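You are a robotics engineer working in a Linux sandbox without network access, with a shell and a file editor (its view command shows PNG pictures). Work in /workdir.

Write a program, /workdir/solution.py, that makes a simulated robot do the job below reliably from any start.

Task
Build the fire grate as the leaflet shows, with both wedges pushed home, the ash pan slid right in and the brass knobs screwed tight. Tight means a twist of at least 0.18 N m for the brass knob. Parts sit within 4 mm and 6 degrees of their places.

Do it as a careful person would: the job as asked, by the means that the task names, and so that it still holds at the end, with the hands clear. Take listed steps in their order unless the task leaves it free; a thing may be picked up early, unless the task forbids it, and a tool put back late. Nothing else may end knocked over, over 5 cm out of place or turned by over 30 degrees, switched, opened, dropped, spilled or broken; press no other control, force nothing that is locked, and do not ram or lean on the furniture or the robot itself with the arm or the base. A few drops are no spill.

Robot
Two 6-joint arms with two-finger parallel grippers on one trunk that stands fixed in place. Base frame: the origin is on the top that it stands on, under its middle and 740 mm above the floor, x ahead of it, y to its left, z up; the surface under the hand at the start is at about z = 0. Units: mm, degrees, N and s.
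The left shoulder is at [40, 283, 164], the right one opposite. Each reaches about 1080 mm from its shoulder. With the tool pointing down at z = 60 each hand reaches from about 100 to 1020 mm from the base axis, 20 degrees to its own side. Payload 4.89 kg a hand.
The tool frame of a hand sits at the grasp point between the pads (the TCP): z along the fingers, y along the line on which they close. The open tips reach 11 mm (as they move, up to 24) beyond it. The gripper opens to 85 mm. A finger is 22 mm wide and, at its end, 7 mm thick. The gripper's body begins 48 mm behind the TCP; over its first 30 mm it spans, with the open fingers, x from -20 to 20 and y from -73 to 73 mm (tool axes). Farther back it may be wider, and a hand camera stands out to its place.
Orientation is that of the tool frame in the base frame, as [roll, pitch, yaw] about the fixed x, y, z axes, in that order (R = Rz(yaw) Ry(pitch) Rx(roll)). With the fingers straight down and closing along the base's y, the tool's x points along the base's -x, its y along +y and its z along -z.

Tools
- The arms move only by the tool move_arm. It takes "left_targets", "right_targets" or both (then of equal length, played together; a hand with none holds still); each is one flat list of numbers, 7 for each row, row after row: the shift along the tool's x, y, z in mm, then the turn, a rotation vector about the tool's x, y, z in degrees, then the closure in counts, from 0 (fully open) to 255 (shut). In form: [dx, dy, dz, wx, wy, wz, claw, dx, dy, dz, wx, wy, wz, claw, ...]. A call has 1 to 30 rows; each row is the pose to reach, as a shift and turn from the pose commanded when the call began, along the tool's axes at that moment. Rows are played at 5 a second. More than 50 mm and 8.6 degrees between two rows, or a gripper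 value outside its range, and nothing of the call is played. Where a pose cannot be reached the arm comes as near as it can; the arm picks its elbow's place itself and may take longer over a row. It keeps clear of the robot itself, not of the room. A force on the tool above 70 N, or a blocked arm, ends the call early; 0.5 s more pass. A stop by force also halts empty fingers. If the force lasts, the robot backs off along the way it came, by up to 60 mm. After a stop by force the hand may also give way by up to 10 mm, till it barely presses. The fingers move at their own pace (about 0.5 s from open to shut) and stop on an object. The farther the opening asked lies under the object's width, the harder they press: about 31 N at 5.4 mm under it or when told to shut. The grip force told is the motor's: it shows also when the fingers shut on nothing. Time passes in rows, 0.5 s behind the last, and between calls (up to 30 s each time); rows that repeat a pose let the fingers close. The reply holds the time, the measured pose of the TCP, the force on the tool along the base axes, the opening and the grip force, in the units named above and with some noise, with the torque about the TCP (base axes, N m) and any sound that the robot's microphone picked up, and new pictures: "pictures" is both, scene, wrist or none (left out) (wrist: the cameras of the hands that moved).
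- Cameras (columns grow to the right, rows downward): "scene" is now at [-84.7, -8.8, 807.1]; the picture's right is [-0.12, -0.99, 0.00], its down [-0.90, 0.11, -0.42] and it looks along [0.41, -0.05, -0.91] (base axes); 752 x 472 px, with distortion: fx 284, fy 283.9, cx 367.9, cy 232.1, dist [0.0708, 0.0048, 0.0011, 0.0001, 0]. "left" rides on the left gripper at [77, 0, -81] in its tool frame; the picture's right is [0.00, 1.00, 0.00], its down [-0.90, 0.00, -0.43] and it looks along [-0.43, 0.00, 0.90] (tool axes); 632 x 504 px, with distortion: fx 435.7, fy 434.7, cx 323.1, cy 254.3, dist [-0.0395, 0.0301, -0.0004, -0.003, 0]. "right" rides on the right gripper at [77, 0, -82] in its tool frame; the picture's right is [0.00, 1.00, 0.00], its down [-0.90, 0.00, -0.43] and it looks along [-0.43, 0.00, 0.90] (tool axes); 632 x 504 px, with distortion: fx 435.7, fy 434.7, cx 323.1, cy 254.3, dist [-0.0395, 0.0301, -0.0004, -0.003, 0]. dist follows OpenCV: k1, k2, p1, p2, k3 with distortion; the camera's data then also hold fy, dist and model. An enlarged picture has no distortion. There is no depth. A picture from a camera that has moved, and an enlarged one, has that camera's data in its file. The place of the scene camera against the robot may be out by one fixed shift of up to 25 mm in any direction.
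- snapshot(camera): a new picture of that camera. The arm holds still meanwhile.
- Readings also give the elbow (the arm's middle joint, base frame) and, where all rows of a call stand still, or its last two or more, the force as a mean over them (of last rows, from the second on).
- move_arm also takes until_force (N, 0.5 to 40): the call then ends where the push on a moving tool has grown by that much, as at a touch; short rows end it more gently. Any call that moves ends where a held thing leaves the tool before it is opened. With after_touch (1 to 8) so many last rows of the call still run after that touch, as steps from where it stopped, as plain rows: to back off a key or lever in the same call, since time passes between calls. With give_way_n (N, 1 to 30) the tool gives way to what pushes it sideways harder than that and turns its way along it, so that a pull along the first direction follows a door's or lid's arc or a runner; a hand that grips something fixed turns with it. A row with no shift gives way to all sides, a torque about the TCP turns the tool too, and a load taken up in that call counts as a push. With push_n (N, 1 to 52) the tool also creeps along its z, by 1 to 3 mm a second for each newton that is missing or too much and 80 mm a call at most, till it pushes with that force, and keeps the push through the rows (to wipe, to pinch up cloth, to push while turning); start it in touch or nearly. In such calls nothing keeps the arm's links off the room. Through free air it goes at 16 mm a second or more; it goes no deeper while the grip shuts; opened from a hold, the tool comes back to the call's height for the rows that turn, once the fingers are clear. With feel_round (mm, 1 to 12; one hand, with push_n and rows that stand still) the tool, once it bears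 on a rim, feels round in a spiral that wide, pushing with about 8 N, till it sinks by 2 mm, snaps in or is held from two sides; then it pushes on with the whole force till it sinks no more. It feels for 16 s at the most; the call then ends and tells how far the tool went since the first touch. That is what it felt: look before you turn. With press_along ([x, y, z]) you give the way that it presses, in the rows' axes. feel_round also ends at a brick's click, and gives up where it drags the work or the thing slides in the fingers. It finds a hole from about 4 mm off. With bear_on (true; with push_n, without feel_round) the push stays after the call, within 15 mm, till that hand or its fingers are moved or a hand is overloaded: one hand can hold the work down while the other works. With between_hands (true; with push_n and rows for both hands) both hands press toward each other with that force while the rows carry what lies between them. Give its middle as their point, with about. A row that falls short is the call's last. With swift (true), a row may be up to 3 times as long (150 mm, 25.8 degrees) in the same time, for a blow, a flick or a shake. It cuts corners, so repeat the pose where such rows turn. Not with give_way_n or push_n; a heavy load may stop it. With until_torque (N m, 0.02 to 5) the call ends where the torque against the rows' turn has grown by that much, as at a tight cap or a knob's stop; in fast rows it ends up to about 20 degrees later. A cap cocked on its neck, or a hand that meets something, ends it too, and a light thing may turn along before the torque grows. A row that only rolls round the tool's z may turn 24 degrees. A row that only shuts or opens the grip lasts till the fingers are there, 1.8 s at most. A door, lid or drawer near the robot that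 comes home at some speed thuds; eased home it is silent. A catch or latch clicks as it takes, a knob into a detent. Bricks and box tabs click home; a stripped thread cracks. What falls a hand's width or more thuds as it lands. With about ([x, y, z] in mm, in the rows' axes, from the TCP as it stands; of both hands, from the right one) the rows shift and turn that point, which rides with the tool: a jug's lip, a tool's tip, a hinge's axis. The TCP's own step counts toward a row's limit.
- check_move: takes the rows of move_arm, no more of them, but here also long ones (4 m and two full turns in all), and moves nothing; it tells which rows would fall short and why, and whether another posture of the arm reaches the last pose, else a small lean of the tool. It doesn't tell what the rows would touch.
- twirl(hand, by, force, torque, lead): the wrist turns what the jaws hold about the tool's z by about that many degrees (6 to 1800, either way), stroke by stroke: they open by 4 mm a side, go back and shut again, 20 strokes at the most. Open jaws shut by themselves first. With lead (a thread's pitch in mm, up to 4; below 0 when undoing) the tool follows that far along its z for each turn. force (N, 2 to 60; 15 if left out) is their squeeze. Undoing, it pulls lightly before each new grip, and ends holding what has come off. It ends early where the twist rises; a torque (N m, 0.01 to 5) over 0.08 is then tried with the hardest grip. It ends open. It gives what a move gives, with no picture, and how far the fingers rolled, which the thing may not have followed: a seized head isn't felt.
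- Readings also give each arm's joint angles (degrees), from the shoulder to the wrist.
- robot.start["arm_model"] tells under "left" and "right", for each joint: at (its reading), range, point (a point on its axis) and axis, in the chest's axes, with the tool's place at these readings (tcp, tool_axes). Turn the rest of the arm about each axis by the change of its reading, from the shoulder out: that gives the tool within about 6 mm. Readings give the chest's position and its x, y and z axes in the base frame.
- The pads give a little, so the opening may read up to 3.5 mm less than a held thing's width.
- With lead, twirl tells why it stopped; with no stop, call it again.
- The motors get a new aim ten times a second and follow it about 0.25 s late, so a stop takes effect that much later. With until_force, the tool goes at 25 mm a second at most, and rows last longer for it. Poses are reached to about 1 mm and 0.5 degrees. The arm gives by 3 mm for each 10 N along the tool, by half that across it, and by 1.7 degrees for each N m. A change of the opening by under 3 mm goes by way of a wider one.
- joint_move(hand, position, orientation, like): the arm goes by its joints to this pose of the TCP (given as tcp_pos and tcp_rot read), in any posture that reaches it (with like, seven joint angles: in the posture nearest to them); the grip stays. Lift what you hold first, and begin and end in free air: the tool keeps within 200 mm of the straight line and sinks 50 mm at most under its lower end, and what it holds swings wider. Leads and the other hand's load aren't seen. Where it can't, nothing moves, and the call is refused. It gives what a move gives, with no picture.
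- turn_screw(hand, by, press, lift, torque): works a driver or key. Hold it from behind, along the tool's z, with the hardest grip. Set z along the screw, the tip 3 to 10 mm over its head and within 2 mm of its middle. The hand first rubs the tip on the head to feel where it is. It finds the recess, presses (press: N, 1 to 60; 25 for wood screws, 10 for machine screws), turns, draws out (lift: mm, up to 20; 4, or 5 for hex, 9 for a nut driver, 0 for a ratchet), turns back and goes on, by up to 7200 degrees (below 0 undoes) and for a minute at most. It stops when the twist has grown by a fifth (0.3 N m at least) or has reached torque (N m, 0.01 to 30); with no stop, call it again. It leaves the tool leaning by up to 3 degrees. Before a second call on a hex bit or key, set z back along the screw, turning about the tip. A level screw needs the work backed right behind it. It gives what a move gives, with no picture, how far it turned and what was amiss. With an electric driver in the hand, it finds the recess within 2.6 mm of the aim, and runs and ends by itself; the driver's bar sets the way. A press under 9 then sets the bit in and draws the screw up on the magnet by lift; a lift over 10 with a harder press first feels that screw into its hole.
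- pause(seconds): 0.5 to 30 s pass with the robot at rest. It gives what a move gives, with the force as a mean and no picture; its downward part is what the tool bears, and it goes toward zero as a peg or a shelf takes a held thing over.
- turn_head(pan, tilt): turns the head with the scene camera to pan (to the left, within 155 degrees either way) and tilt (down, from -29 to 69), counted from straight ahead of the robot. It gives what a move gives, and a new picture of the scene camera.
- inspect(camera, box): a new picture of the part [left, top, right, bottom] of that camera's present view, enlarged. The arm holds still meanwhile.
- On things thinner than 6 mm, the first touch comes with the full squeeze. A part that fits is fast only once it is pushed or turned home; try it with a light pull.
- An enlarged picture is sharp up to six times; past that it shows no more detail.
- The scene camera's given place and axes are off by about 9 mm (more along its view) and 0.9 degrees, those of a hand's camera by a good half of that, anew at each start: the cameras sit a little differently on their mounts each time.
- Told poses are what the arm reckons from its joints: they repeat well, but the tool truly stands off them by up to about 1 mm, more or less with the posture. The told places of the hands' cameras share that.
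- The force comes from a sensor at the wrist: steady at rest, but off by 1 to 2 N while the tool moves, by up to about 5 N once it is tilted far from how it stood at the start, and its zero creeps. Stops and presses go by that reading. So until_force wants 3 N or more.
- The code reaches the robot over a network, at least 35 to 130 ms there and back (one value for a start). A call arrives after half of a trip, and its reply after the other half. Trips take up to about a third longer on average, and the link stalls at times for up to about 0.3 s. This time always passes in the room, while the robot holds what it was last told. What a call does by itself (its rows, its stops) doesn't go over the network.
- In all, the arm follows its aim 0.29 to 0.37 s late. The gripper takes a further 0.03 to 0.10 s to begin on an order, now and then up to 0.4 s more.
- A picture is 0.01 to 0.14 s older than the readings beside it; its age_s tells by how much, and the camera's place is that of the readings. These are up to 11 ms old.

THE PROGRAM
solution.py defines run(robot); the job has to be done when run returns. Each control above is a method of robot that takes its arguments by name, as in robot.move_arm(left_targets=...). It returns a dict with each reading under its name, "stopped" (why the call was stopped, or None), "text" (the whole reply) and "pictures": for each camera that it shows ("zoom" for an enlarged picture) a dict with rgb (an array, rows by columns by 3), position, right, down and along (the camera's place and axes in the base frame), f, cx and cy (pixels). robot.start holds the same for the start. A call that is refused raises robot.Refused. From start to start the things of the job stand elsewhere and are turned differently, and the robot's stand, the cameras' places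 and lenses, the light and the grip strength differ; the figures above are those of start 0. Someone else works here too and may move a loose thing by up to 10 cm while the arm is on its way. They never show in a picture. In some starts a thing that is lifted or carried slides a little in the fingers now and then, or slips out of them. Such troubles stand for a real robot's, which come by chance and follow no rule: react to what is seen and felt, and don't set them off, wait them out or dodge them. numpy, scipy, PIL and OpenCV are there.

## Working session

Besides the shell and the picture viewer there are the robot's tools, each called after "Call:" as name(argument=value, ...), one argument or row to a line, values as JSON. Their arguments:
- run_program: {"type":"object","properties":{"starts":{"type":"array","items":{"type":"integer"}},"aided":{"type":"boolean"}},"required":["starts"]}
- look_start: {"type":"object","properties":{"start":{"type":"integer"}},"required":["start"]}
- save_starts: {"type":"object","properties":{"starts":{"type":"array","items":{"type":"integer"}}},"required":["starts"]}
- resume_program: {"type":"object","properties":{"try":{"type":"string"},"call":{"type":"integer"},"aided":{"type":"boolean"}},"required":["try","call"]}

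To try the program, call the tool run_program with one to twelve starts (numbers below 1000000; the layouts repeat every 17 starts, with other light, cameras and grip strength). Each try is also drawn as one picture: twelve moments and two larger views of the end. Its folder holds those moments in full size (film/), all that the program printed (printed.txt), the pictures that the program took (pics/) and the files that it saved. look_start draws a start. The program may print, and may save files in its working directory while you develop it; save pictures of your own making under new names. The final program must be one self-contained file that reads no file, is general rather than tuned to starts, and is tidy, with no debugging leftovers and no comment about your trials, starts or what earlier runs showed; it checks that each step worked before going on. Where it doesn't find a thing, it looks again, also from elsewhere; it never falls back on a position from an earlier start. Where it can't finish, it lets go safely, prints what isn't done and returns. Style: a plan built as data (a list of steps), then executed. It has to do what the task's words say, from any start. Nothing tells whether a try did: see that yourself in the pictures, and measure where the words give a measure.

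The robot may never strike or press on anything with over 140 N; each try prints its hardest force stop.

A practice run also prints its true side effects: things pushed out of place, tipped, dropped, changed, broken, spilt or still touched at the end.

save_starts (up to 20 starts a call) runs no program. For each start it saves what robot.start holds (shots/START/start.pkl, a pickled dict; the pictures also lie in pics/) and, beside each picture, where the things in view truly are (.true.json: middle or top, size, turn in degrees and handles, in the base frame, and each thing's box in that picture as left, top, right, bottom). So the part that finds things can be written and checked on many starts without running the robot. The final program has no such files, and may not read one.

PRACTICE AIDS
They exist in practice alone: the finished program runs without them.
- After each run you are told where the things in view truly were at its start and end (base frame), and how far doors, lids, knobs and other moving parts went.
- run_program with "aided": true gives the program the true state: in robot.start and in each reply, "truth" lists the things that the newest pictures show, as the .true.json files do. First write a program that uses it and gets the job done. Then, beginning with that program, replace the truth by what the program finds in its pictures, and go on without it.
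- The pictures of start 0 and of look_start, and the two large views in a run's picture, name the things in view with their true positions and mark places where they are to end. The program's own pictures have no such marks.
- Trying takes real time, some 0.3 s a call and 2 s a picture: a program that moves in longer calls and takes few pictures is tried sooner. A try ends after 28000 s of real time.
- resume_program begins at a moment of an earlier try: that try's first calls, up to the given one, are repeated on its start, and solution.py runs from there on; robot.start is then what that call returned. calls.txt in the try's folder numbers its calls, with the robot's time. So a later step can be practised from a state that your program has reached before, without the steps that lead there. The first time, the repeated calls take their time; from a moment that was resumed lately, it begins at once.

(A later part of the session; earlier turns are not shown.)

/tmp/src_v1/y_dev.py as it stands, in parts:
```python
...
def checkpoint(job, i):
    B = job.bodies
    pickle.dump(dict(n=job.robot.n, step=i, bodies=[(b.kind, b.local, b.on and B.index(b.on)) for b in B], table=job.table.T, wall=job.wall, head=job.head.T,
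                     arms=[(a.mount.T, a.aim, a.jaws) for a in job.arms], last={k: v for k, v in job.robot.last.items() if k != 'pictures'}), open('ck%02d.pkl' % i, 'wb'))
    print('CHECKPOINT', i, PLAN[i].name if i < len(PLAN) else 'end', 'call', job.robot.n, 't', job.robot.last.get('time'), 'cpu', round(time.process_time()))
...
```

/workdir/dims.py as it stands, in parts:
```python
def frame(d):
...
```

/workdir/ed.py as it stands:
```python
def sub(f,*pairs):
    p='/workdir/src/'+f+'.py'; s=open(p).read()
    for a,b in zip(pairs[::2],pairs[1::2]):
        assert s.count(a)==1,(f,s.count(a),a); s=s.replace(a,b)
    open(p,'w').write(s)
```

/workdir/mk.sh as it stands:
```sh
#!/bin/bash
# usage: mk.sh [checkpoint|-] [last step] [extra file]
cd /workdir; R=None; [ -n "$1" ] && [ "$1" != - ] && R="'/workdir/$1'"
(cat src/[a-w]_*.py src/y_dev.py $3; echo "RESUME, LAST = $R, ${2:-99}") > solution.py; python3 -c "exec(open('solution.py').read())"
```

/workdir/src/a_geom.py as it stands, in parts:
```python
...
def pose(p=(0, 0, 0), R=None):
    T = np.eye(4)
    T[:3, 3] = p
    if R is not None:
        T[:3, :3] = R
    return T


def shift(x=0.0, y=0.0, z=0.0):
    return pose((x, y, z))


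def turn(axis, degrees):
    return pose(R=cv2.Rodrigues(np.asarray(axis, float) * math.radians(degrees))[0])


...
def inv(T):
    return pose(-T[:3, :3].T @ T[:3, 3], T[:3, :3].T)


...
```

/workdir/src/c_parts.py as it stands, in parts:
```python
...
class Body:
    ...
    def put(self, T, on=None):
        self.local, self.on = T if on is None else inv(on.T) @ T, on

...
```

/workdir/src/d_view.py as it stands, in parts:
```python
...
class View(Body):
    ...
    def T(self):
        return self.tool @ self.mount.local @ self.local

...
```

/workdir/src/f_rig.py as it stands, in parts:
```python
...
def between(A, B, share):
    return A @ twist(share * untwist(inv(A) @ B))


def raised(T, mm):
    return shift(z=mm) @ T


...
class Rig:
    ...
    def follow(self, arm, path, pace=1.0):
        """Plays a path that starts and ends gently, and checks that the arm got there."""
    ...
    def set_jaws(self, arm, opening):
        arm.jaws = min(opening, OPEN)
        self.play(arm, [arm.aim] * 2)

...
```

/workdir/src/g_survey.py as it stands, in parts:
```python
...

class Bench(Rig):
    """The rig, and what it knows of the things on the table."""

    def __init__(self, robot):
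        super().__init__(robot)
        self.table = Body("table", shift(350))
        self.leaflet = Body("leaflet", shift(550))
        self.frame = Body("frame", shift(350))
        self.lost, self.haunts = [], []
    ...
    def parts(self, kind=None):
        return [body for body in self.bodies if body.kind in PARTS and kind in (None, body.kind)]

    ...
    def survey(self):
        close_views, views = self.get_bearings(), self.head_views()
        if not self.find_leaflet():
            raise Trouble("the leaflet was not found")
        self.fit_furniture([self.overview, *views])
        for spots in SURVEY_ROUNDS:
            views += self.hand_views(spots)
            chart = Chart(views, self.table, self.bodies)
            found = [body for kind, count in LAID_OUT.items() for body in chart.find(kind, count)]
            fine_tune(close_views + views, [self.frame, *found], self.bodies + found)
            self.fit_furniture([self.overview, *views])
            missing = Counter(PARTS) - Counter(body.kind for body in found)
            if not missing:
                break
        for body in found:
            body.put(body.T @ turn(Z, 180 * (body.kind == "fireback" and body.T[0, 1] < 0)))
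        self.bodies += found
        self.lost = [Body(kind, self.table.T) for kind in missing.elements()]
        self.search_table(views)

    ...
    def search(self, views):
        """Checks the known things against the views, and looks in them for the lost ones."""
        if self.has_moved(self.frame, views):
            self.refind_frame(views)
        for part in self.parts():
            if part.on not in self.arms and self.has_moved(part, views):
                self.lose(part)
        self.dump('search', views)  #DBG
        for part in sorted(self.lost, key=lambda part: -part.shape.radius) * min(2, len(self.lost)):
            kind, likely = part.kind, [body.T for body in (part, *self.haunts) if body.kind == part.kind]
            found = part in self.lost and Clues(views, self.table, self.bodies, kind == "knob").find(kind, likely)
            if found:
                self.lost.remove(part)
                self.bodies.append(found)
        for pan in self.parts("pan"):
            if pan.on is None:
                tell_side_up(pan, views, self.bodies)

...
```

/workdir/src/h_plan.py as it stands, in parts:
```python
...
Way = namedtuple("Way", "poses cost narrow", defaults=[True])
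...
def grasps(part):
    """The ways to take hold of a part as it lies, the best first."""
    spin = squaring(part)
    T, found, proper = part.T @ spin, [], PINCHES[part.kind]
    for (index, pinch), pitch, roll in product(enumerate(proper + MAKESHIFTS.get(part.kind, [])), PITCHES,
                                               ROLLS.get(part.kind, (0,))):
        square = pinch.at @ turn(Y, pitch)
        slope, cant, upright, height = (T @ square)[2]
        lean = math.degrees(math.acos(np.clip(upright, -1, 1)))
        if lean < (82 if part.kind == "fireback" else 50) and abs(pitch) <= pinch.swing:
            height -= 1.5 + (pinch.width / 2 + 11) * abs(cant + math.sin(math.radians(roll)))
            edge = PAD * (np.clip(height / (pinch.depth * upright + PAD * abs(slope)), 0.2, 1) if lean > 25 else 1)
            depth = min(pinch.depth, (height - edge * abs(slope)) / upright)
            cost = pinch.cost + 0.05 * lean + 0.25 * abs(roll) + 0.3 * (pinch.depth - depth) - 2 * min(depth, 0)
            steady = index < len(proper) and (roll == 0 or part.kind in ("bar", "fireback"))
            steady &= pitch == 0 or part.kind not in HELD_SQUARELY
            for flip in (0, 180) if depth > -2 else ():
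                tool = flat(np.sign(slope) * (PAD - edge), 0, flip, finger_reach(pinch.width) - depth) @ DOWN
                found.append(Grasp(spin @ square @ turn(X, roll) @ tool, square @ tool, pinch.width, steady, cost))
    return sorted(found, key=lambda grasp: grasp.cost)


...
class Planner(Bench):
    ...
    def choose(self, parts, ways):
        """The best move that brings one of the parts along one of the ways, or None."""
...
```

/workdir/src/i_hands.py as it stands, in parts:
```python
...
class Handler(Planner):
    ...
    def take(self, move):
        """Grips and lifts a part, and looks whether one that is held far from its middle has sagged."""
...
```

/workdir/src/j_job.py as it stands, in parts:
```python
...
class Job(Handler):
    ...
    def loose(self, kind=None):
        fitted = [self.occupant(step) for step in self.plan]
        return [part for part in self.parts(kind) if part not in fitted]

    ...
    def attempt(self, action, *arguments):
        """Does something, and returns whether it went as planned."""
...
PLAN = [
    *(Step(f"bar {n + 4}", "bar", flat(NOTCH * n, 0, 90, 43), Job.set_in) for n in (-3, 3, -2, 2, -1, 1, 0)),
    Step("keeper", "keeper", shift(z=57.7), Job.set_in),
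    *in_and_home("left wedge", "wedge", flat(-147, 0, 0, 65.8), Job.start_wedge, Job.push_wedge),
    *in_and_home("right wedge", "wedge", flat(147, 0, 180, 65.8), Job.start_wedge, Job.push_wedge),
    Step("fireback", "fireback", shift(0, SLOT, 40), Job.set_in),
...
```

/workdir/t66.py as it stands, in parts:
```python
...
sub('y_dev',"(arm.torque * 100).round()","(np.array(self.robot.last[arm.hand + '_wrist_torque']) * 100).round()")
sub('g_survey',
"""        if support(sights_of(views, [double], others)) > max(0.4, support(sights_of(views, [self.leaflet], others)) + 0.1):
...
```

View /workdir/runs/042_start143/film.png

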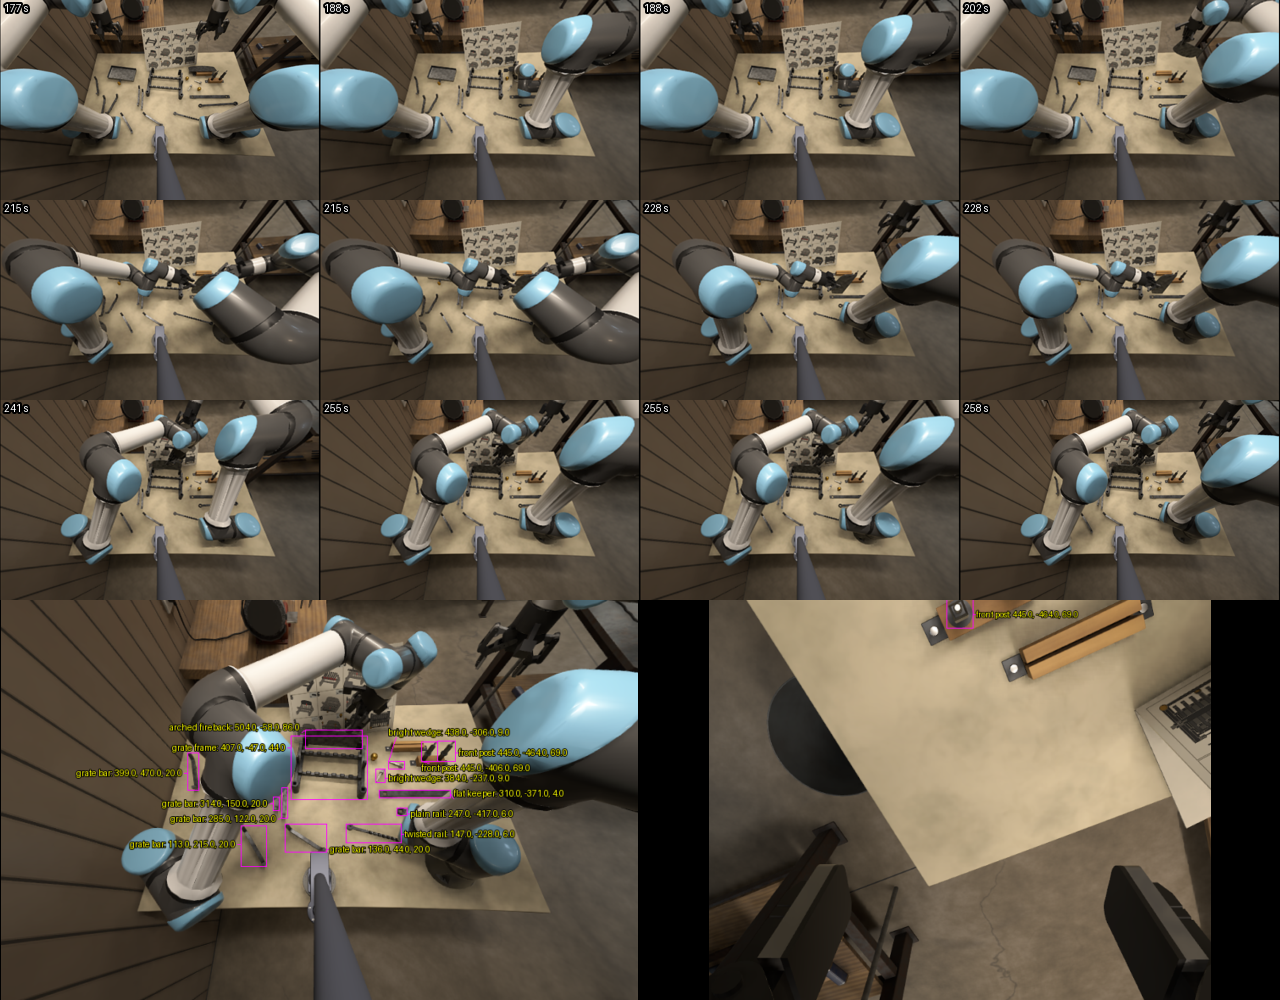

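```bash
cd /workdir && cat > t110.py <<'E'
from ed import *
sub('g_survey','''        for body in found:
            body.put(body.T @ turn(Z, 180 * (body.kind == "fireback" and body.T[0, 1] < 0)))
        self.bodies += found
''','''        self.bodies += map(facing_front, found)
''','''                self.bodies.append(found)
''','''                self.bodies.append(facing_front(found))
''','''class Bench(Rig):''','''def facing_front(body):
    """The fireback looks alike from both sides; its front is taken to be the side that would face the robot."""
    body.put(body.T @ turn(Z, 180 * (body.kind == "fireback" and body.T[1, 0] > 0)))
    return body


class Bench(Rig):''')
sub('h_plan','(82 if part.kind','(100 if part.kind','''            height -= 1.5 +''','''            upright = max(upright, 0.1)
            height -= 1.5 +''')
E
python3 t110.py; cat > src/x14.py <<'E'
def experiment(job):
    step = PLAN[12]; rng = np.random.default_rng(int(abs(job.frame.T[0, 3]) * 1000) + SEED)
    job.plan = PLAN[:13] if job.done else [step]
    for cycle in range(CYCLES):
        part = job.parts('fireback')[0]
        if part.T[2, 2] > 0.9:
            holder = [b for b in job.bodies if b.kind == 'fireback holder'][0]
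            move = job.choose([part], [Way([job.frame.T @ raised(step.goal, h) for h in (64, 47, 0)], 0), Way([job.frame.T @ raised(step.goal @ turn(Z, 180), h) for h in (64, 47, 0)], 3)]); arm = move.arm
            job.take(move); job.follow(arm, [raised(arm.aim, 125 - part.T[2, 3])], pace=0.4)
            share = min(1, rng.uniform(0, 1.3)); A = pose(holder.T[:3, 3] + 45 * Z) @ turn(Z, -90); B = job.frame.T @ raised(step.goal, 64) @ shift(*rng.normal(size=2) * 3)
            P = between(A, B, share); P[2, 3] = min(B[2, 3] + 10, 45 + 200 * share + rng.uniform(0, 30))
            if P[:3, 0] @ part.T[:3, 0] < 0: P = P @ turn(Z, 180)
            job.follow(arm, [raised(P, 125 - P[2, 3]) @ inv(part.local), P @ inv(part.local) @ turn(X, rng.normal() * 3)])
            print('DEV drop at', part.middle, round(share, 2)); job.set_jaws(arm, 12); job.set_jaws(arm, 0)
            job.attempt(job.review, part.middle); job.checkpoint(step, False)
        for part in job.loose('fireback'): print('LIES', part.middle, 'long', part.T[:3, 0], 'arch', part.T[:3, 2])
        for _ in range(3):
            if job.attempt(job.perform, step): print('RECOVERED', cycle); break
            job.attempt(job.review, job.current.middle); job.checkpoint(step, False)
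        else: print('LOST', cycle); break
    job.attempt(job.free_hands); job.plan = []
SEED, CYCLES = 1, 2
E
./mk.sh - 99 src/x14.py; ls runs/*/ck12.pkl | tr '\n' ' '
```

```text
runs/011_start12/ck12.pkl runs/012_start12/ck12.pkl runs/015_start0/ck12.pkl runs/015_start14/ck12.pkl runs/015_start3/ck12.pkl runs/015_start4/ck12.pkl runs/017_start0/ck12.pkl runs/017_start13/ck12.pkl runs/017_start6/ck12.pkl runs/017_start8/ck12.pkl runs/019_start11/ck12.pkl runs/019_start15/ck12.pkl runs/019_start16/ck12.pkl runs/019_start18/ck12.pkl runs/019_start19/ck12.pkl runs/019_start21/ck12.pkl runs/019_start22/ck12.pkl runs/019_start25/ck12.pkl runs/019_start27/ck12.pkl runs/019_start29/ck12.pkl runs/019_start7/ck12.pkl runs/019_start9/ck12.pkl runs/020_start34/ck12.pkl runs/020_start35/ck12.pkl runs/020_start36/ck12.pkl runs/020_start37/ck12.pkl runs/020_start38/ck12.pkl runs/020_start40/ck12.pkl runs/020_start41/ck12.pkl runs/020_start43/ck12.pkl runs/020_start45/ck12.pkl runs/020_start47/ck12.pkl runs/020_start48/ck12.pkl runs/020_start50/ck12.pkl runs/021_start51/ck12.pkl runs/021_start52/ck12.pkl runs/021_start55/ck12.pkl runs/021_start56/ck12.pkl runs/021_start57/ck12.pkl runs/021_start59/ck12.pkl runs/021_start61/ck12.pkl runs/021_start63/ck12.pkl runs/021_start64/ck12.pkl runs/021_start66/ck12.pkl runs/022_start68/ck12.pkl runs/022_start69/ck12.pkl runs/022_start70/ck12.pkl runs/022_start71/ck12.pkl runs/022_start72/ck12.pkl runs/022_start73/ck12.pkl runs/022_start74/ck12.pkl runs/022_start75/ck12.pkl runs/022_start76/ck12.pkl runs/022_start93/ck12.pkl runs/028_start102/ck12.pkl runs/028_start82/ck12.pkl runs/028_start85/ck12.pkl runs/028_start89/ck12.pkl runs/028_start90/ck12.pkl runs/028_start94/ck12.pkl runs/028_start95/ck12.pkl runs/028_start96/ck12.pkl runs/029_start100/ck12.pkl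 runs/029_start101/ck12.pkl runs/029_start103/ck12.pkl runs/029_start104/ck12.pkl runs/029_start105/ck12.pkl runs/029_start106/ck12.pkl runs/029_start110/ck12.pkl runs/029_start91/ck12.pkl runs/029_start92/ck12.pkl runs/029_start97/ck12.pkl runs/029_start98/ck12.pkl runs/029_start99/ck12.pkl runs/040_start143/ck12.pkl runs/040_start144/ck12.pkl runs/040_start145/ck12.pkl runs/040_start146/ck12.pkl runs/040_start147/ck12.pkl runs/040_start148/ck12.pkl runs/040_start149/ck12.pkl runs/040_start150/ck12.pkl runs/040_start153/ck12.pkl runs/040_start154/ck12.pkl 
```

Call:
run_program(
  starts=[144,145,147,148,150,153,146,149],
  aided=true,
)

```text
start 144: the program ran to its end; ended at 447 s after 181 calls; force stops 0; side effects: none; picture: runs/043_start144/film.png
truly, at the start (base frame, mm): grate frame middle [380.0, 52.0, 44.0], turned -84.0 degrees; grate bar middle [165.0, 548.0, 20.0], turned 154.0 degrees; grate bar middle [430.0, 532.0, 20.0], turned 177.0 degrees; grate bar middle [263.0, 273.0, 20.0], turned -13.0 degrees; grate bar middle [331.0, 381.0, 20.0], turned -7.0 degrees; grate bar middle [336.0, 449.0, 20.0], turned -3.0 degrees; grate bar middle [123.0, 167.0, 20.0], turned 47.0 degrees; grate bar middle [285.0, 222.0, 20.0], turned 0.0 degrees; flat keeper middle [299.0, -280.0, 4.0], turned -85.0 degrees; bright wedge middle [392.0, -158.0, 9.0], turned -65.0 degrees; front post middle [445.0, -306.0, 69.0], turned -90.0 degrees; bright wedge middle [380.0, -265.0, 9.0], turned 96.0 degrees; front post middle [445.0, -364.0, 69.0], turned -90.0 degrees; plain rail middle [158.0, -397.0, 6.0], turned -91.0 degrees; twisted rail middle [176.0, -83.0, 6.0], turned 104.0 degrees; arched fireback middle [515.0, -260.0,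 54.0], turned -90.0 degrees
truly, at the end (base frame, mm): grate frame middle [379.0, 52.0, 44.0], turned -85.0 degrees; grate bar middle [165.0, 548.0, 20.0], turned 154.0 degrees; grate bar middle [430.0, 532.0, 20.0], turned 177.0 degrees; grate bar middle [263.0, 273.0, 20.0], turned -13.0 degrees; grate bar middle [331.0, 381.0, 20.0], turned -7.0 degrees; grate bar middle [336.0, 449.0, 20.0], turned -3.0 degrees; grate bar middle [123.0, 167.0, 20.0], turned 47.0 degrees; grate bar middle [285.0, 222.0, 20.0], turned 0.0 degrees; flat keeper middle [299.0, -280.0, 4.0], turned -85.0 degrees; bright wedge middle [392.0, -158.0, 9.0], turned -65.0 degrees; front post middle [445.0, -306.0, 69.0], turned -90.0 degrees; bright wedge middle [380.0, -265.0, 9.0], turned 96.0 degrees; front post middle [445.0, -364.0, 69.0], turned -90.0 degrees; plain rail middle [158.0, -397.0, 6.0], turned -91.0 degrees; twisted rail middle [176.0, -83.0, 6.0], turned 104.0 degrees; arched fireback middle [523.0, 34.0, 5.0], turned -69.0 degrees

start 145: the program ran to its end; ended at 302 s after 122 calls; force stops 0; side effects: none; picture: runs/043_start145/film.png
truly, at the start (base frame, mm): grate frame middle [378.0, 42.0, 44.0], turned -90.0 degrees; grate bar middle [308.0, 417.0, 20.0], turned 56.0 degrees; grate bar middle [159.0, 244.0, 20.0], turned -83.0 degrees; grate bar middle [415.0, 373.0, 20.0], turned -110.0 degrees; grate bar middle [274.0, 319.0, 20.0], turned -3.0 degrees; grate bar middle [310.0, 255.0, 20.0], turned 4.0 degrees; grate bar middle [311.0, 212.0, 20.0], turned 8.0 degrees; flat keeper middle [303.0, -282.0, 4.0], turned -92.0 degrees; bright wedge middle [358.0, -211.0, 9.0], turned 86.0 degrees; front post middle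 [445.0, -306.0, 69.0], turned -90.0 degrees; bright wedge middle [373.0, -333.0, 9.0], turned 3.0 degrees; front post middle [445.0, -364.0, 69.0], turned -90.0 degrees; plain rail middle [101.0, -183.0, 6.0], turned 63.0 degrees; twisted rail middle [234.0, -96.0, 6.0], turned 94.0 degrees; arched fireback middle [515.0, -260.0, 54.0], turned -90.0 degrees; ash pan middle [592.0, 437.0, 14.0], turned 55.0 degrees
truly, at the end (base frame, mm): grate frame middle [378.0, 42.0, 44.0], turned -90.0 degrees; grate bar middle [308.0, 417.0, 20.0], turned 56.0 degrees; grate bar middle [159.0, 244.0, 20.0], turned -83.0 degrees; grate bar middle [415.0, 373.0, 20.0], turned -110.0 degrees; grate bar middle [274.0, 319.0, 20.0], turned -3.0 degrees; grate bar middle [310.0, 255.0, 20.0], turned 4.0 degrees; grate bar middle [311.0, 212.0, 20.0], turned 8.0 degrees; flat keeper middle [303.0, -282.0, 4.0], turned -92.0 degrees; bright wedge middle [358.0, -211.0, 9.0], turned 86.0 degrees; front post middle [445.0, -306.0, 69.0], turned -90.0 degrees; bright wedge middle [373.0, -333.0, 9.0], turned 3.0 degrees; front post middle [445.0, -364.0, 69.0], turned -90.0 degrees; plain rail middle [101.0, -183.0, 6.0], turned 63.0 degrees; twisted rail middle [234.0, -96.0, 6.0], turned 94.0 degrees; arched fireback middle [529.0, -69.0, 3.0], turned -88.0 degrees; ash pan middle [592.0, 437.0, 14.0], turned 55.0 degrees

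start 147: the program ran to its end; ended at 318 s after 136 calls; force stops 0; side effects: grate back is still touched; picture: runs/043_start147/film.png
truly, at the start (base frame, mm): grate frame middle [370.0, -50.0, 44.0], turned -90.0 degrees; grate bar middle [298.0, 253.0, 20.0], turned 175.0 degrees; grate bar middle [380.0, 478.0, 20.0], turned 20.0 degrees; grate bar middle [301.0, 293.0, 20.0], turned 1.0 degrees; grate bar middle [144.0, 41.0, 20.0], turned -60.0 degrees; grate bar middle [287.0, 158.0, 20.0], turned 0.0 degrees; grate bar middle [228.0, 366.0, 20.0], turned 23.0 degrees; grate bar middle [225.0, 43.0, 20.0], turned -96.0 degrees; flat keeper middle [306.0, -374.0, 4.0], turned -89.0 degrees; bright wedge middle [389.0, -219.0, 9.0], turned -156.0 degrees; front post middle [445.0, -406.0, 69.0], turned -90.0 degrees; bright wedge middle [390.0, -379.0, 9.0], turned -95.0 degrees; front post middle [445.0, -464.0, 69.0], turned -90.0 degrees; plain rail middle [260.0, -370.0, 6.0], turned -90.0 degrees; twisted rail middle [178.0, -389.0, 6.0], turned -103.0 degrees; arched fireback middle [515.0, -360.0, 54.0], turned -90.0 degrees
truly, at the end (base frame, mm): grate frame middle [370.0, -50.0, 44.0], turned -90.0 degrees; grate bar middle [298.0, 253.0, 20.0], turned 175.0 degrees; grate bar middle [301.0, 293.0, 20.0], turned 1.0 degrees; grate bar middle [144.0, 41.0, 20.0], turned -60.0 degrees; grate bar middle [287.0, 158.0, 20.0], turned 0.0 degrees; grate bar middle [225.0, 43.0, 20.0], turned -96.0 degrees; flat keeper middle [306.0, -374.0, 4.0], turned -89.0 degrees; bright wedge middle [389.0, -219.0, 9.0], turned -156.0 degrees; front post middle [442.0, -406.0, 69.0], turned -89.0 degrees; bright wedge middle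 [390.0, -379.0, 9.0], turned -95.0 degrees; front post middle [445.0, -464.0, 69.0], turned -90.0 degrees; plain rail middle [260.0, -370.0, 6.0], turned -90.0 degrees; twisted rail middle [178.0, -389.0, 6.0], turned -103.0 degrees; arched fireback middle [485.0, -161.0, 171.0], turned -90.0 degrees; ash pan middle [535.0, 259.0, 14.0], turned -139.0 degrees; brass knob middle [437.0, -300.0, 17.0], turned 65.0 degrees

start 148: the program ran to its end; ended at 240 s after 108 calls; force stops 0; side effects: grate back is still touched; picture: runs/043_start148/film.png
truly, at the start (base frame, mm): grate frame middle [367.0, 32.0, 44.0], turned -89.0 degrees; grate bar middle [313.0, 434.0, 20.0], turned -178.0 degrees; grate bar middle [307.0, 400.0, 20.0], turned 1.0 degrees; grate bar middle [190.0, 132.0, 20.0], turned 82.0 degrees; grate bar middle [186.0, 322.0, 20.0], turned 94.0 degrees; grate bar middle [302.0, 353.0, 20.0], turned 10.0 degrees; grate bar middle [316.0, 274.0, 20.0], turned 22.0 degrees; flat keeper middle [307.0, -273.0, 4.0], turned -88.0 degrees; bright wedge middle [373.0, -179.0, 9.0], turned 136.0 degrees; front post middle [445.0, -306.0, 69.0], turned -90.0 degrees; bright wedge middle [395.0, -273.0, 9.0], turned -87.0 degrees; front post middle [445.0, -364.0, 69.0], turned -90.0 degrees; plain rail middle [254.0, -273.0, 6.0], turned -90.0 degrees; twisted rail middle [132.0, -179.0, 6.0], turned -65.0 degrees; arched fireback middle [515.0, -260.0, 54.0], turned -90.0 degrees; ash pan middle [547.0, 353.0, 14.0], turned 34.0 degrees
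truly, at the end (base frame, mm): grate frame middle [367.0, 32.0, 44.0], turned -89.0 degrees; grate bar middle [235.0, 543.0, 20.0], turned -160.0 degrees; grate bar middle [190.0, 132.0, 20.0], turned 82.0 degrees; grate bar middle [186.0, 322.0, 20.0], turned 94.0 degrees; grate bar middle [316.0, 274.0, 20.0], turned 22.0 degrees; flat keeper middle [307.0, -273.0, 4.0], turned -88.0 degrees; bright wedge middle [373.0, -179.0, 9.0], turned 136.0 degrees; front post middle [445.0, -306.0, 69.0], turned -90.0 degrees; bright wedge middle [395.0, -273.0, 9.0], turned -87.0 degrees; front post middle [445.0, -364.0, 69.0], turned -90.0 degrees; plain rail middle [254.0, -273.0, 6.0], turned -90.0 degrees; twisted rail middle [132.0, -179.0, 6.0], turned -65.0 degrees; arched fireback middle [498.0, -159.0, 171.0], turned -90.0 degrees; ash pan middle [547.0, 353.0, 14.0], turned 34.0 degrees; brass knob middle [438.0, -145.0, 17.0], turned -149.0 degrees; brass knob middle [449.0, -232.0, 17.0], turned 42.0 degrees

start 150: the program ran to its end; ended at 345 s after 161 calls; force stops 0; side effects: none; picture: runs/043_start150/film.png
truly, at the start (base frame, mm): grate frame middle [418.0, 50.0, 44.0], turned -87.0 degrees; grate bar middle [303.0, 547.0, 20.0], turned -166.0 degrees; grate bar middle [359.0, 469.0, 20.0], turned 21.0 degrees; grate bar middle [271.0, 326.0, 20.0], turned 86.0 degrees; grate bar middle [364.0, 292.0, 20.0], turned 84.0 degrees; grate bar middle [208.0, 283.0, 20.0], turned -104.0 degrees; grate bar middle [127.0, 203.0, 20.0], turned 71.0 degrees; grate bar middle [173.0, 36.0, 20.0], turned 152.0 degrees; flat keeper middle [459.0, -447.0, 4.0], turned 179.0 degrees; bright wedge middle [434.0, -188.0,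 9.0], turned -2.0 degrees; front post middle [445.0, -306.0, 69.0], turned -90.0 degrees; bright wedge middle [371.0, -298.0, 9.0], turned -89.0 degrees; front post middle [445.0, -364.0, 69.0], turned -90.0 degrees; plain rail middle [253.0, -283.0, 6.0], turned -90.0 degrees; twisted rail middle [153.0, -167.0, 6.0], turned 93.0 degrees; arched fireback middle [515.0, -260.0, 54.0], turned -90.0 degrees
truly, at the end (base frame, mm): grate frame middle [418.0, 50.0, 44.0], turned -87.0 degrees; grate bar middle [303.0, 547.0, 20.0], turned -166.0 degrees; grate bar middle [359.0, 469.0, 20.0], turned 21.0 degrees; grate bar middle [271.0, 326.0, 20.0], turned 86.0 degrees; grate bar middle [364.0, 292.0, 20.0], turned 84.0 degrees; grate bar middle [208.0, 283.0, 20.0], turned -104.0 degrees; grate bar middle [127.0, 203.0, 20.0], turned 71.0 degrees; grate bar middle [173.0, 36.0, 20.0], turned 152.0 degrees; flat keeper middle [459.0, -447.0, 4.0], turned 179.0 degrees; bright wedge middle [434.0, -188.0, 9.0], turned -2.0 degrees; front post middle [445.0, -306.0, 69.0], turned -90.0 degrees; bright wedge middle [371.0, -298.0, 9.0], turned -89.0 degrees; front post middle [445.0, -364.0, 69.0], turned -90.0 degrees; plain rail middle [253.0, -283.0, 6.0], turned -90.0 degrees; twisted rail middle [153.0, -167.0, 6.0], turned 93.0 degrees; arched fireback middle [516.0, 55.0, 86.0], turned -87.0 degrees

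start 153: the program ran to its end; ended at 143 s after 59 calls; force stops 0; side effects: grate back is still touched; picture: runs/043_start153/film.png
truly, at the start (base frame, mm): grate frame middle [371.0, 14.0, 44.0], turned 89.0 degrees; grate bar middle [270.0, 440.0, 20.0], turned -8.0 degrees; grate bar middle [49.0, 177.0, 20.0], turned -97.0 degrees; grate bar middle [418.0, 313.0, 20.0], turned 84.0 degrees; grate bar middle [233.0, 321.0, 20.0], turned 7.0 degrees; grate bar middle [252.0, 275.0, 20.0], turned 5.0 degrees; grate bar middle [294.0, 207.0, 20.0], turned 2.0 degrees; grate bar middle [285.0, 172.0, 20.0], turned 0.0 degrees; flat keeper middle [318.0, -391.0, 4.0], turned 99.0 degrees; bright wedge middle [486.0, -166.0, 9.0], turned -20.0 degrees; front post middle [445.0, -356.0, 69.0], turned -90.0 degrees; bright wedge middle [389.0, -322.0, 9.0], turned -78.0 degrees; front post middle [445.0, -414.0, 69.0], turned -90.0 degrees; plain rail middle [173.0, -18.0, 6.0], turned -91.0 degrees; twisted rail middle [132.0, -250.0, 6.0], turned 14.0 degrees; arched fireback middle [515.0, -310.0, 54.0], turned -90.0 degrees
truly, at the end (base frame, mm): grate frame middle [371.0, 14.0, 44.0], turned 89.0 degrees; grate bar middle [270.0, 440.0, 20.0], turned -8.0 degrees; grate bar middle [49.0, 177.0, 20.0], turned -97.0 degrees; grate bar middle [418.0, 313.0, 20.0], turned 84.0 degrees; grate bar middle [233.0, 321.0, 20.0], turned 7.0 degrees; grate bar middle [252.0, 275.0, 20.0], turned 5.0 degrees; grate bar middle [294.0, 207.0, 20.0], turned 2.0 degrees; grate bar middle [285.0, 172.0, 20.0], turned 0.0 degrees; flat keeper middle [318.0, -391.0, 4.0], turned 99.0 degrees; bright wedge middle [486.0, -166.0, 9.0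], turned -20.0 degrees; front post middle [445.0, -356.0, 69.0], turned -92.0 degrees; bright wedge middle [389.0, -322.0, 9.0], turned -78.0 degrees; front post middle [445.0, -414.0, 69.0], turned -90.0 degrees; plain rail middle [173.0, -18.0, 6.0], turned -91.0 degrees; twisted rail middle [132.0, -250.0, 6.0], turned 14.0 degrees; arched fireback middle [372.0, -123.0, 171.0], turned -150.0 degrees

start 146: the program ran to its end; ended at 727 s after 287 calls; force stops 0; side effects: none; picture: runs/043_start146/film.png
truly, at the start (base frame, mm): grate frame middle [400.0, 72.0, 44.0], turned -91.0 degrees; grate bar middle [311.0, 527.0, 20.0], turned 135.0 degrees; grate bar middle [292.0, 419.0, 20.0], turned -11.0 degrees; grate bar middle [492.0, 233.0, 20.0], turned 179.0 degrees; grate bar middle [237.0, 245.0, 20.0], turned -97.0 degrees; grate bar middle [425.0, 389.0, 20.0], turned 88.0 degrees; grate bar middle [138.0, 16.0, 20.0], turned 167.0 degrees; grate bar middle [114.0, 252.0, 20.0], turned 54.0 degrees; flat keeper middle [390.0, -375.0, 4.0], turned 86.0 degrees; bright wedge middle [467.0, -178.0, 9.0], turned -125.0 degrees; front post middle [445.0, -306.0, 69.0], turned -90.0 degrees; bright wedge middle [218.0, -265.0, 9.0], turned 96.0 degrees; front post middle [445.0, -364.0, 69.0], turned -90.0 degrees; plain rail middle [295.0, -270.0, 6.0], turned -91.0 degrees; twisted rail middle [153.0, -169.0, 6.0], turned -78.0 degrees; arched fireback middle [515.0, -260.0, 54.0], turned -90.0 degrees
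truly, at the end (base frame, mm): grate frame middle [400.0, 71.0, 44.0], turned -91.0 degrees; grate bar middle [311.0, 527.0, 20.0], turned 135.0 degrees; grate bar middle [292.0, 419.0, 20.0], turned -11.0 degrees; grate bar middle [492.0, 233.0, 20.0], turned 179.0 degrees; grate bar middle [237.0, 245.0, 20.0], turned -97.0 degrees; grate bar middle [425.0, 389.0, 20.0], turned 88.0 degrees; grate bar middle [138.0, 16.0, 20.0], turned 167.0 degrees; grate bar middle [114.0, 252.0, 20.0], turned 54.0 degrees; flat keeper middle [390.0, -375.0, 4.0], turned 86.0 degrees; bright wedge middle [467.0, -178.0, 9.0], turned -125.0 degrees; front post middle [445.0, -306.0, 69.0], turned -90.0 degrees; bright wedge middle [218.0, -265.0, 9.0], turned 96.0 degrees; front post middle [445.0, -364.0, 69.0], turned -90.0 degrees; plain rail middle [295.0, -270.0, 6.0], turned -91.0 degrees; twisted rail middle [153.0, -169.0, 6.0], turned -78.0 degrees; arched fireback middle [498.0, 69.0, 86.0], turned -91.0 degrees

start 149: the program ran to its end; ended at 258 s after 107 calls; force stops 0; side effects: none; picture: runs/043_start149/film.png
truly, at the start (base frame, mm): grate frame middle [334.0, 83.0, 44.0], turned 89.0 degrees; grate bar middle [157.0, 180.0, 20.0], turned -122.0 degrees; grate bar middle [282.0, 408.0, 20.0], turned -6.0 degrees; grate bar middle [332.0, 508.0, 20.0], turned -51.0 degrees; grate bar middle [286.0, 342.0, 20.0], turned -1.0 degrees; grate bar middle [265.0, 291.0, 20.0], turned -4.0 degrees; grate bar middle [509.0, 147.0, 20.0], turned -103.0 degrees; grate bar middle [129.0, -6.0, 20.0], turned 91.0 degrees; flat keeper middle [307.0, -265.0, 4.0], turned -89.0 degrees; bright wedge middle [380.0, -150.0, 9.0], turned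 -107.0 degrees; front post middle [445.0, -306.0, 69.0], turned -90.0 degrees; bright wedge middle [386.0, -313.0, 9.0], turned -104.0 degrees; front post middle [445.0, -364.0, 69.0], turned -90.0 degrees; plain rail middle [257.0, -262.0, 6.0], turned -88.0 degrees; twisted rail middle [135.0, -222.0, 6.0], turned 119.0 degrees; arched fireback middle [515.0, -260.0, 54.0], turned -90.0 degrees
truly, at the end (base frame, mm): grate frame middle [334.0, 83.0, 44.0], turned 89.0 degrees; grate bar middle [157.0, 180.0, 20.0], turned -122.0 degrees; grate bar middle [282.0, 408.0, 20.0], turned -6.0 degrees; grate bar middle [332.0, 508.0, 20.0], turned -51.0 degrees; grate bar middle [286.0, 342.0, 20.0], turned -1.0 degrees; grate bar middle [265.0, 291.0, 20.0], turned -4.0 degrees; grate bar middle [509.0, 147.0, 20.0], turned -103.0 degrees; grate bar middle [129.0, -6.0, 20.0], turned 91.0 degrees; flat keeper middle [307.0, -265.0, 4.0], turned -89.0 degrees; bright wedge middle [380.0, -150.0, 9.0], turned -107.0 degrees; front post middle [445.0, -306.0, 69.0], turned -90.0 degrees; bright wedge middle [386.0, -313.0, 9.0], turned -104.0 degrees; front post middle [445.0, -364.0, 69.0], turned -90.0 degrees; plain rail middle [257.0, -262.0, 6.0], turned -88.0 degrees; twisted rail middle [135.0, -222.0, 6.0], turned 119.0 degrees; arched fireback middle [235.0, 85.0, 86.0], turned -91.0 degrees
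```

```bash
cd /workdir && for s in 144 145 146 147 148 149 150 153; do echo == $s; grep -E 'DEV|LIES|Trouble|   @|RECOV|LOST|Error|  move|File' runs/043_start$s/printed.txt | cut -c1-170; done
```

```text
== 144
   move fireback [ 515. -259.    8.] right at [ 0.   0.  78.6] z [ 0.  0. -1.] open 27 cost 0.8
DEV drop at [490.3 -42.  160. ] 0.67
LIES [ 515.4 -194.2   53.5] long [-0.  -1.   0.1] arch [-0.   0.1  1. ]
   move fireback [ 515. -198.    8.] right at [ 0.   0.  78.6] z [ 0.  0. -1.] open 27 cost 1.1
RECOVERED 0
   move fireback [477.  63.  40.] left at [ 0.   0.  78.6] z [ 0.  0. -1.] open 27 cost 0.8
DEV drop at [474.3  51.9 159.8] 0.98
LIES [522.9  34.4   6.8] long [ 0.4 -0.9 -0. ] arch [ 0.9  0.4 -0.1]
Trouble: no hand can bring the fireback to its place
   @ 136 perform/set_in/lower/fetch 
Trouble: no hand can bring the fireback to its place
   @ 150 perform/set_in/lower/fetch 
Trouble: no hand can bring the fireback to its place
   @ 164 perform/set_in/lower/fetch 
LOST 1
== 145
   move fireback [ 515. -260.    8.] right at [ 0.   0.  78.6] z [ 0.  0. -1.] open 27 cost 0.8
DEV drop at [487.6 -69.2 160.1] 0.63
LIES [529.3 -69.1   3.1] long [ 0. -1. -0.] arch [ 1.  0. -0.]
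Trouble: no hand can bring the fireback to its place
   @ 78 perform/set_in/lower/fetch 
Trouble: no hand can bring the fireback to its place
   @ 94 perform/set_in/lower/fetch 
Trouble: no hand can bring the fireback to its place
   @ 108 perform/set_in/lower/fetch 
LOST 0
== 146
   move fireback [ 516. -260.    8.] right at [ 0.   0.  78.6] z [ 0.  0. -1.] open 27 cost 0.9
DEV drop at [498.1  72.5 161.6] 1
Trouble: no fireback was found
   @ 217 perform/set_in/lower/fetch 
   move fireback [498.  74.  56.] left at [-3.8  0.  78.1] z [ 0.3  0.  -1. ] open 27 cost 1.1
RECOVERED 0
   move fireback [499.  70.  40.] left at [ 0.   0.  78.6] z [ 0.  0. -1.] open 27 cost 0.8
DEV drop at [503.  -40.7 160.2] 0.67
RECOVERED 1
== 147
   move fireback [ 516. -361.    8.] right at [ 0.   0.  78.6] z [ 0.  0. -1.] open 27 cost 0.8
DEV drop at [465.  -52.3 160.4] 1
LIES [ 515.5 -359.9   53.8] long [-0. -1.  0.] arch [-0.  0.  1.]
   move fireback [ 516. -360.    8.] right at [ 0.   0.  78.6] z [ 0.  0. -1.] open 27 cost 0.8
Trouble: the fireback is not where it was
   @ 87 perform/set_in/lower/fetch/pick_up/take/refit_part 
   move fireback [ 517. -360.   28.] right at [-7.3  0.  76.6] z [ 0.5  0.  -0.9] open 27 cost 3.7
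RECOVERED 0
   move fireback [468. -50.  40.] left at [ 0.   0.  78.6] z [ 0.  0. -1.] open 27 cost 0.9
  File "solution.py", line 2479, in run
  File "solution.py", line 2495, in experiment
  File "solution.py", line 1214, in follow
    raise Trouble(f"the {arm.hand} arm ended {distance:.0f} mm short ({stopped or 'no stop was told'})")
<run_path>.Trouble: the left arm ended 33 mm short (no stop was told)
== 148
   move fireback [ 516. -260.    8.] right at [ 0.   0.  78.6] z [ 0.  0. -1.] open 27 cost 0.8
DEV drop at [475.7  -8.5 159.8] 0.87
LIES [474.9  -9.7  45.9] long [ 0.1 -1.   0. ] arch [-0.1 -0.   1. ]
   move fireback [479. -10.   0.] left at [ 0.   0.  78.6] z [ 0.  0. -1.] open 27 cost 1.1
RECOVERED 0
   move fireback [465.  33.  40.] left at [ 0.   0.  78.6] z [ 0.  0. -1.] open 27 cost 0.9
  File "solution.py", line 2479, in run
  File "solution.py", line 2495, in experiment
  File "solution.py", line 1214, in follow
    raise Trouble(f"the {arm.hand} arm ended {distance:.0f} mm short ({stopped or 'no stop was told'})")
<run_path>.Trouble: the left arm ended 88 mm short (no stop was told)
== 149
   move fireback [ 516. -260.    8.] right at [ 0.   0.  78.6] z [ 0.  0. -1.] open 27 cost 2.1
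DEV drop at [235.   81.7 159.9] 1
RECOVERED 0
   move fireback [236.  85.  40.] left at [ 0.   0.  78.6] z [ 0.  0. -1.] open 27 cost 1.3
DEV drop at [235.3  82.  160.1] 1
RECOVERED 1
== 150
   move fireback [ 515. -260.    8.] right at [ 0.   0.  78.6] z [ 0.  0. -1.] open 27 cost 0.8
DEV drop at [ 514.3 -246.4  108.1] 0.04
LIES [ 515.3 -261.4   53.8] long [-0. -1.  0.] arch [-0.  0.  1.]
   move fireback [ 515. -261.    8.] right at [ 0.   0.  78.6] z [ 0.  0. -1.] open 27 cost 0.8
RECOVERED 0
   move fireback [516.  55.  40.] left at [ 0.   0.  78.6] z [ 0.  0. -1.] open 27 cost 0.8
DEV drop at [508.1  -1.9 159. ] 0.82
LIES [510.1  16.5  73. ] long [ 0.1 -1.   0.3] arch [0.  0.3 1. ]
   move fireback [508.   3.  29.] left at [ 3.8  0.  78.1] z [-0.3  0.  -1. ] open 27 cost 1.0
RECOVERED 1
== 153
   move fireback [ 515. -310.    8.] right at [ 0.   0.  78.6] z [ 0.  0. -1.] open 27 cost 1.1
  File "solution.py", line 2479, in run
  File "solution.py", line 2495, in experiment
  File "solution.py", line 1214, in follow
    raise Trouble(f"the {arm.hand} arm ended {distance:.0f} mm short ({stopped or 'no stop was told'})")
<run_path>.Trouble: the right arm ended 27 mm short (no stop was told)
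```

```bash
cd /workdir && (sed -n 1,9p src/x13.py; cat <<'E'
    for part in job.loose('fireback'): print('LIES', part.middle, 'long', part.T[:3, 0], 'arch', part.T[:3, 2])
    for _ in range(3):
        if job.attempt(job.perform, step): print('RECOVERED'); break
        job.checkpoint(step, False); job.attempt(job.review, job.current.middle)
    else: print('LOST')
    job.attempt(job.free_hands); job.plan = []
E
) > src/x15.py; ./mk.sh - 99 src/x15.py
```

```text
(no output)
```

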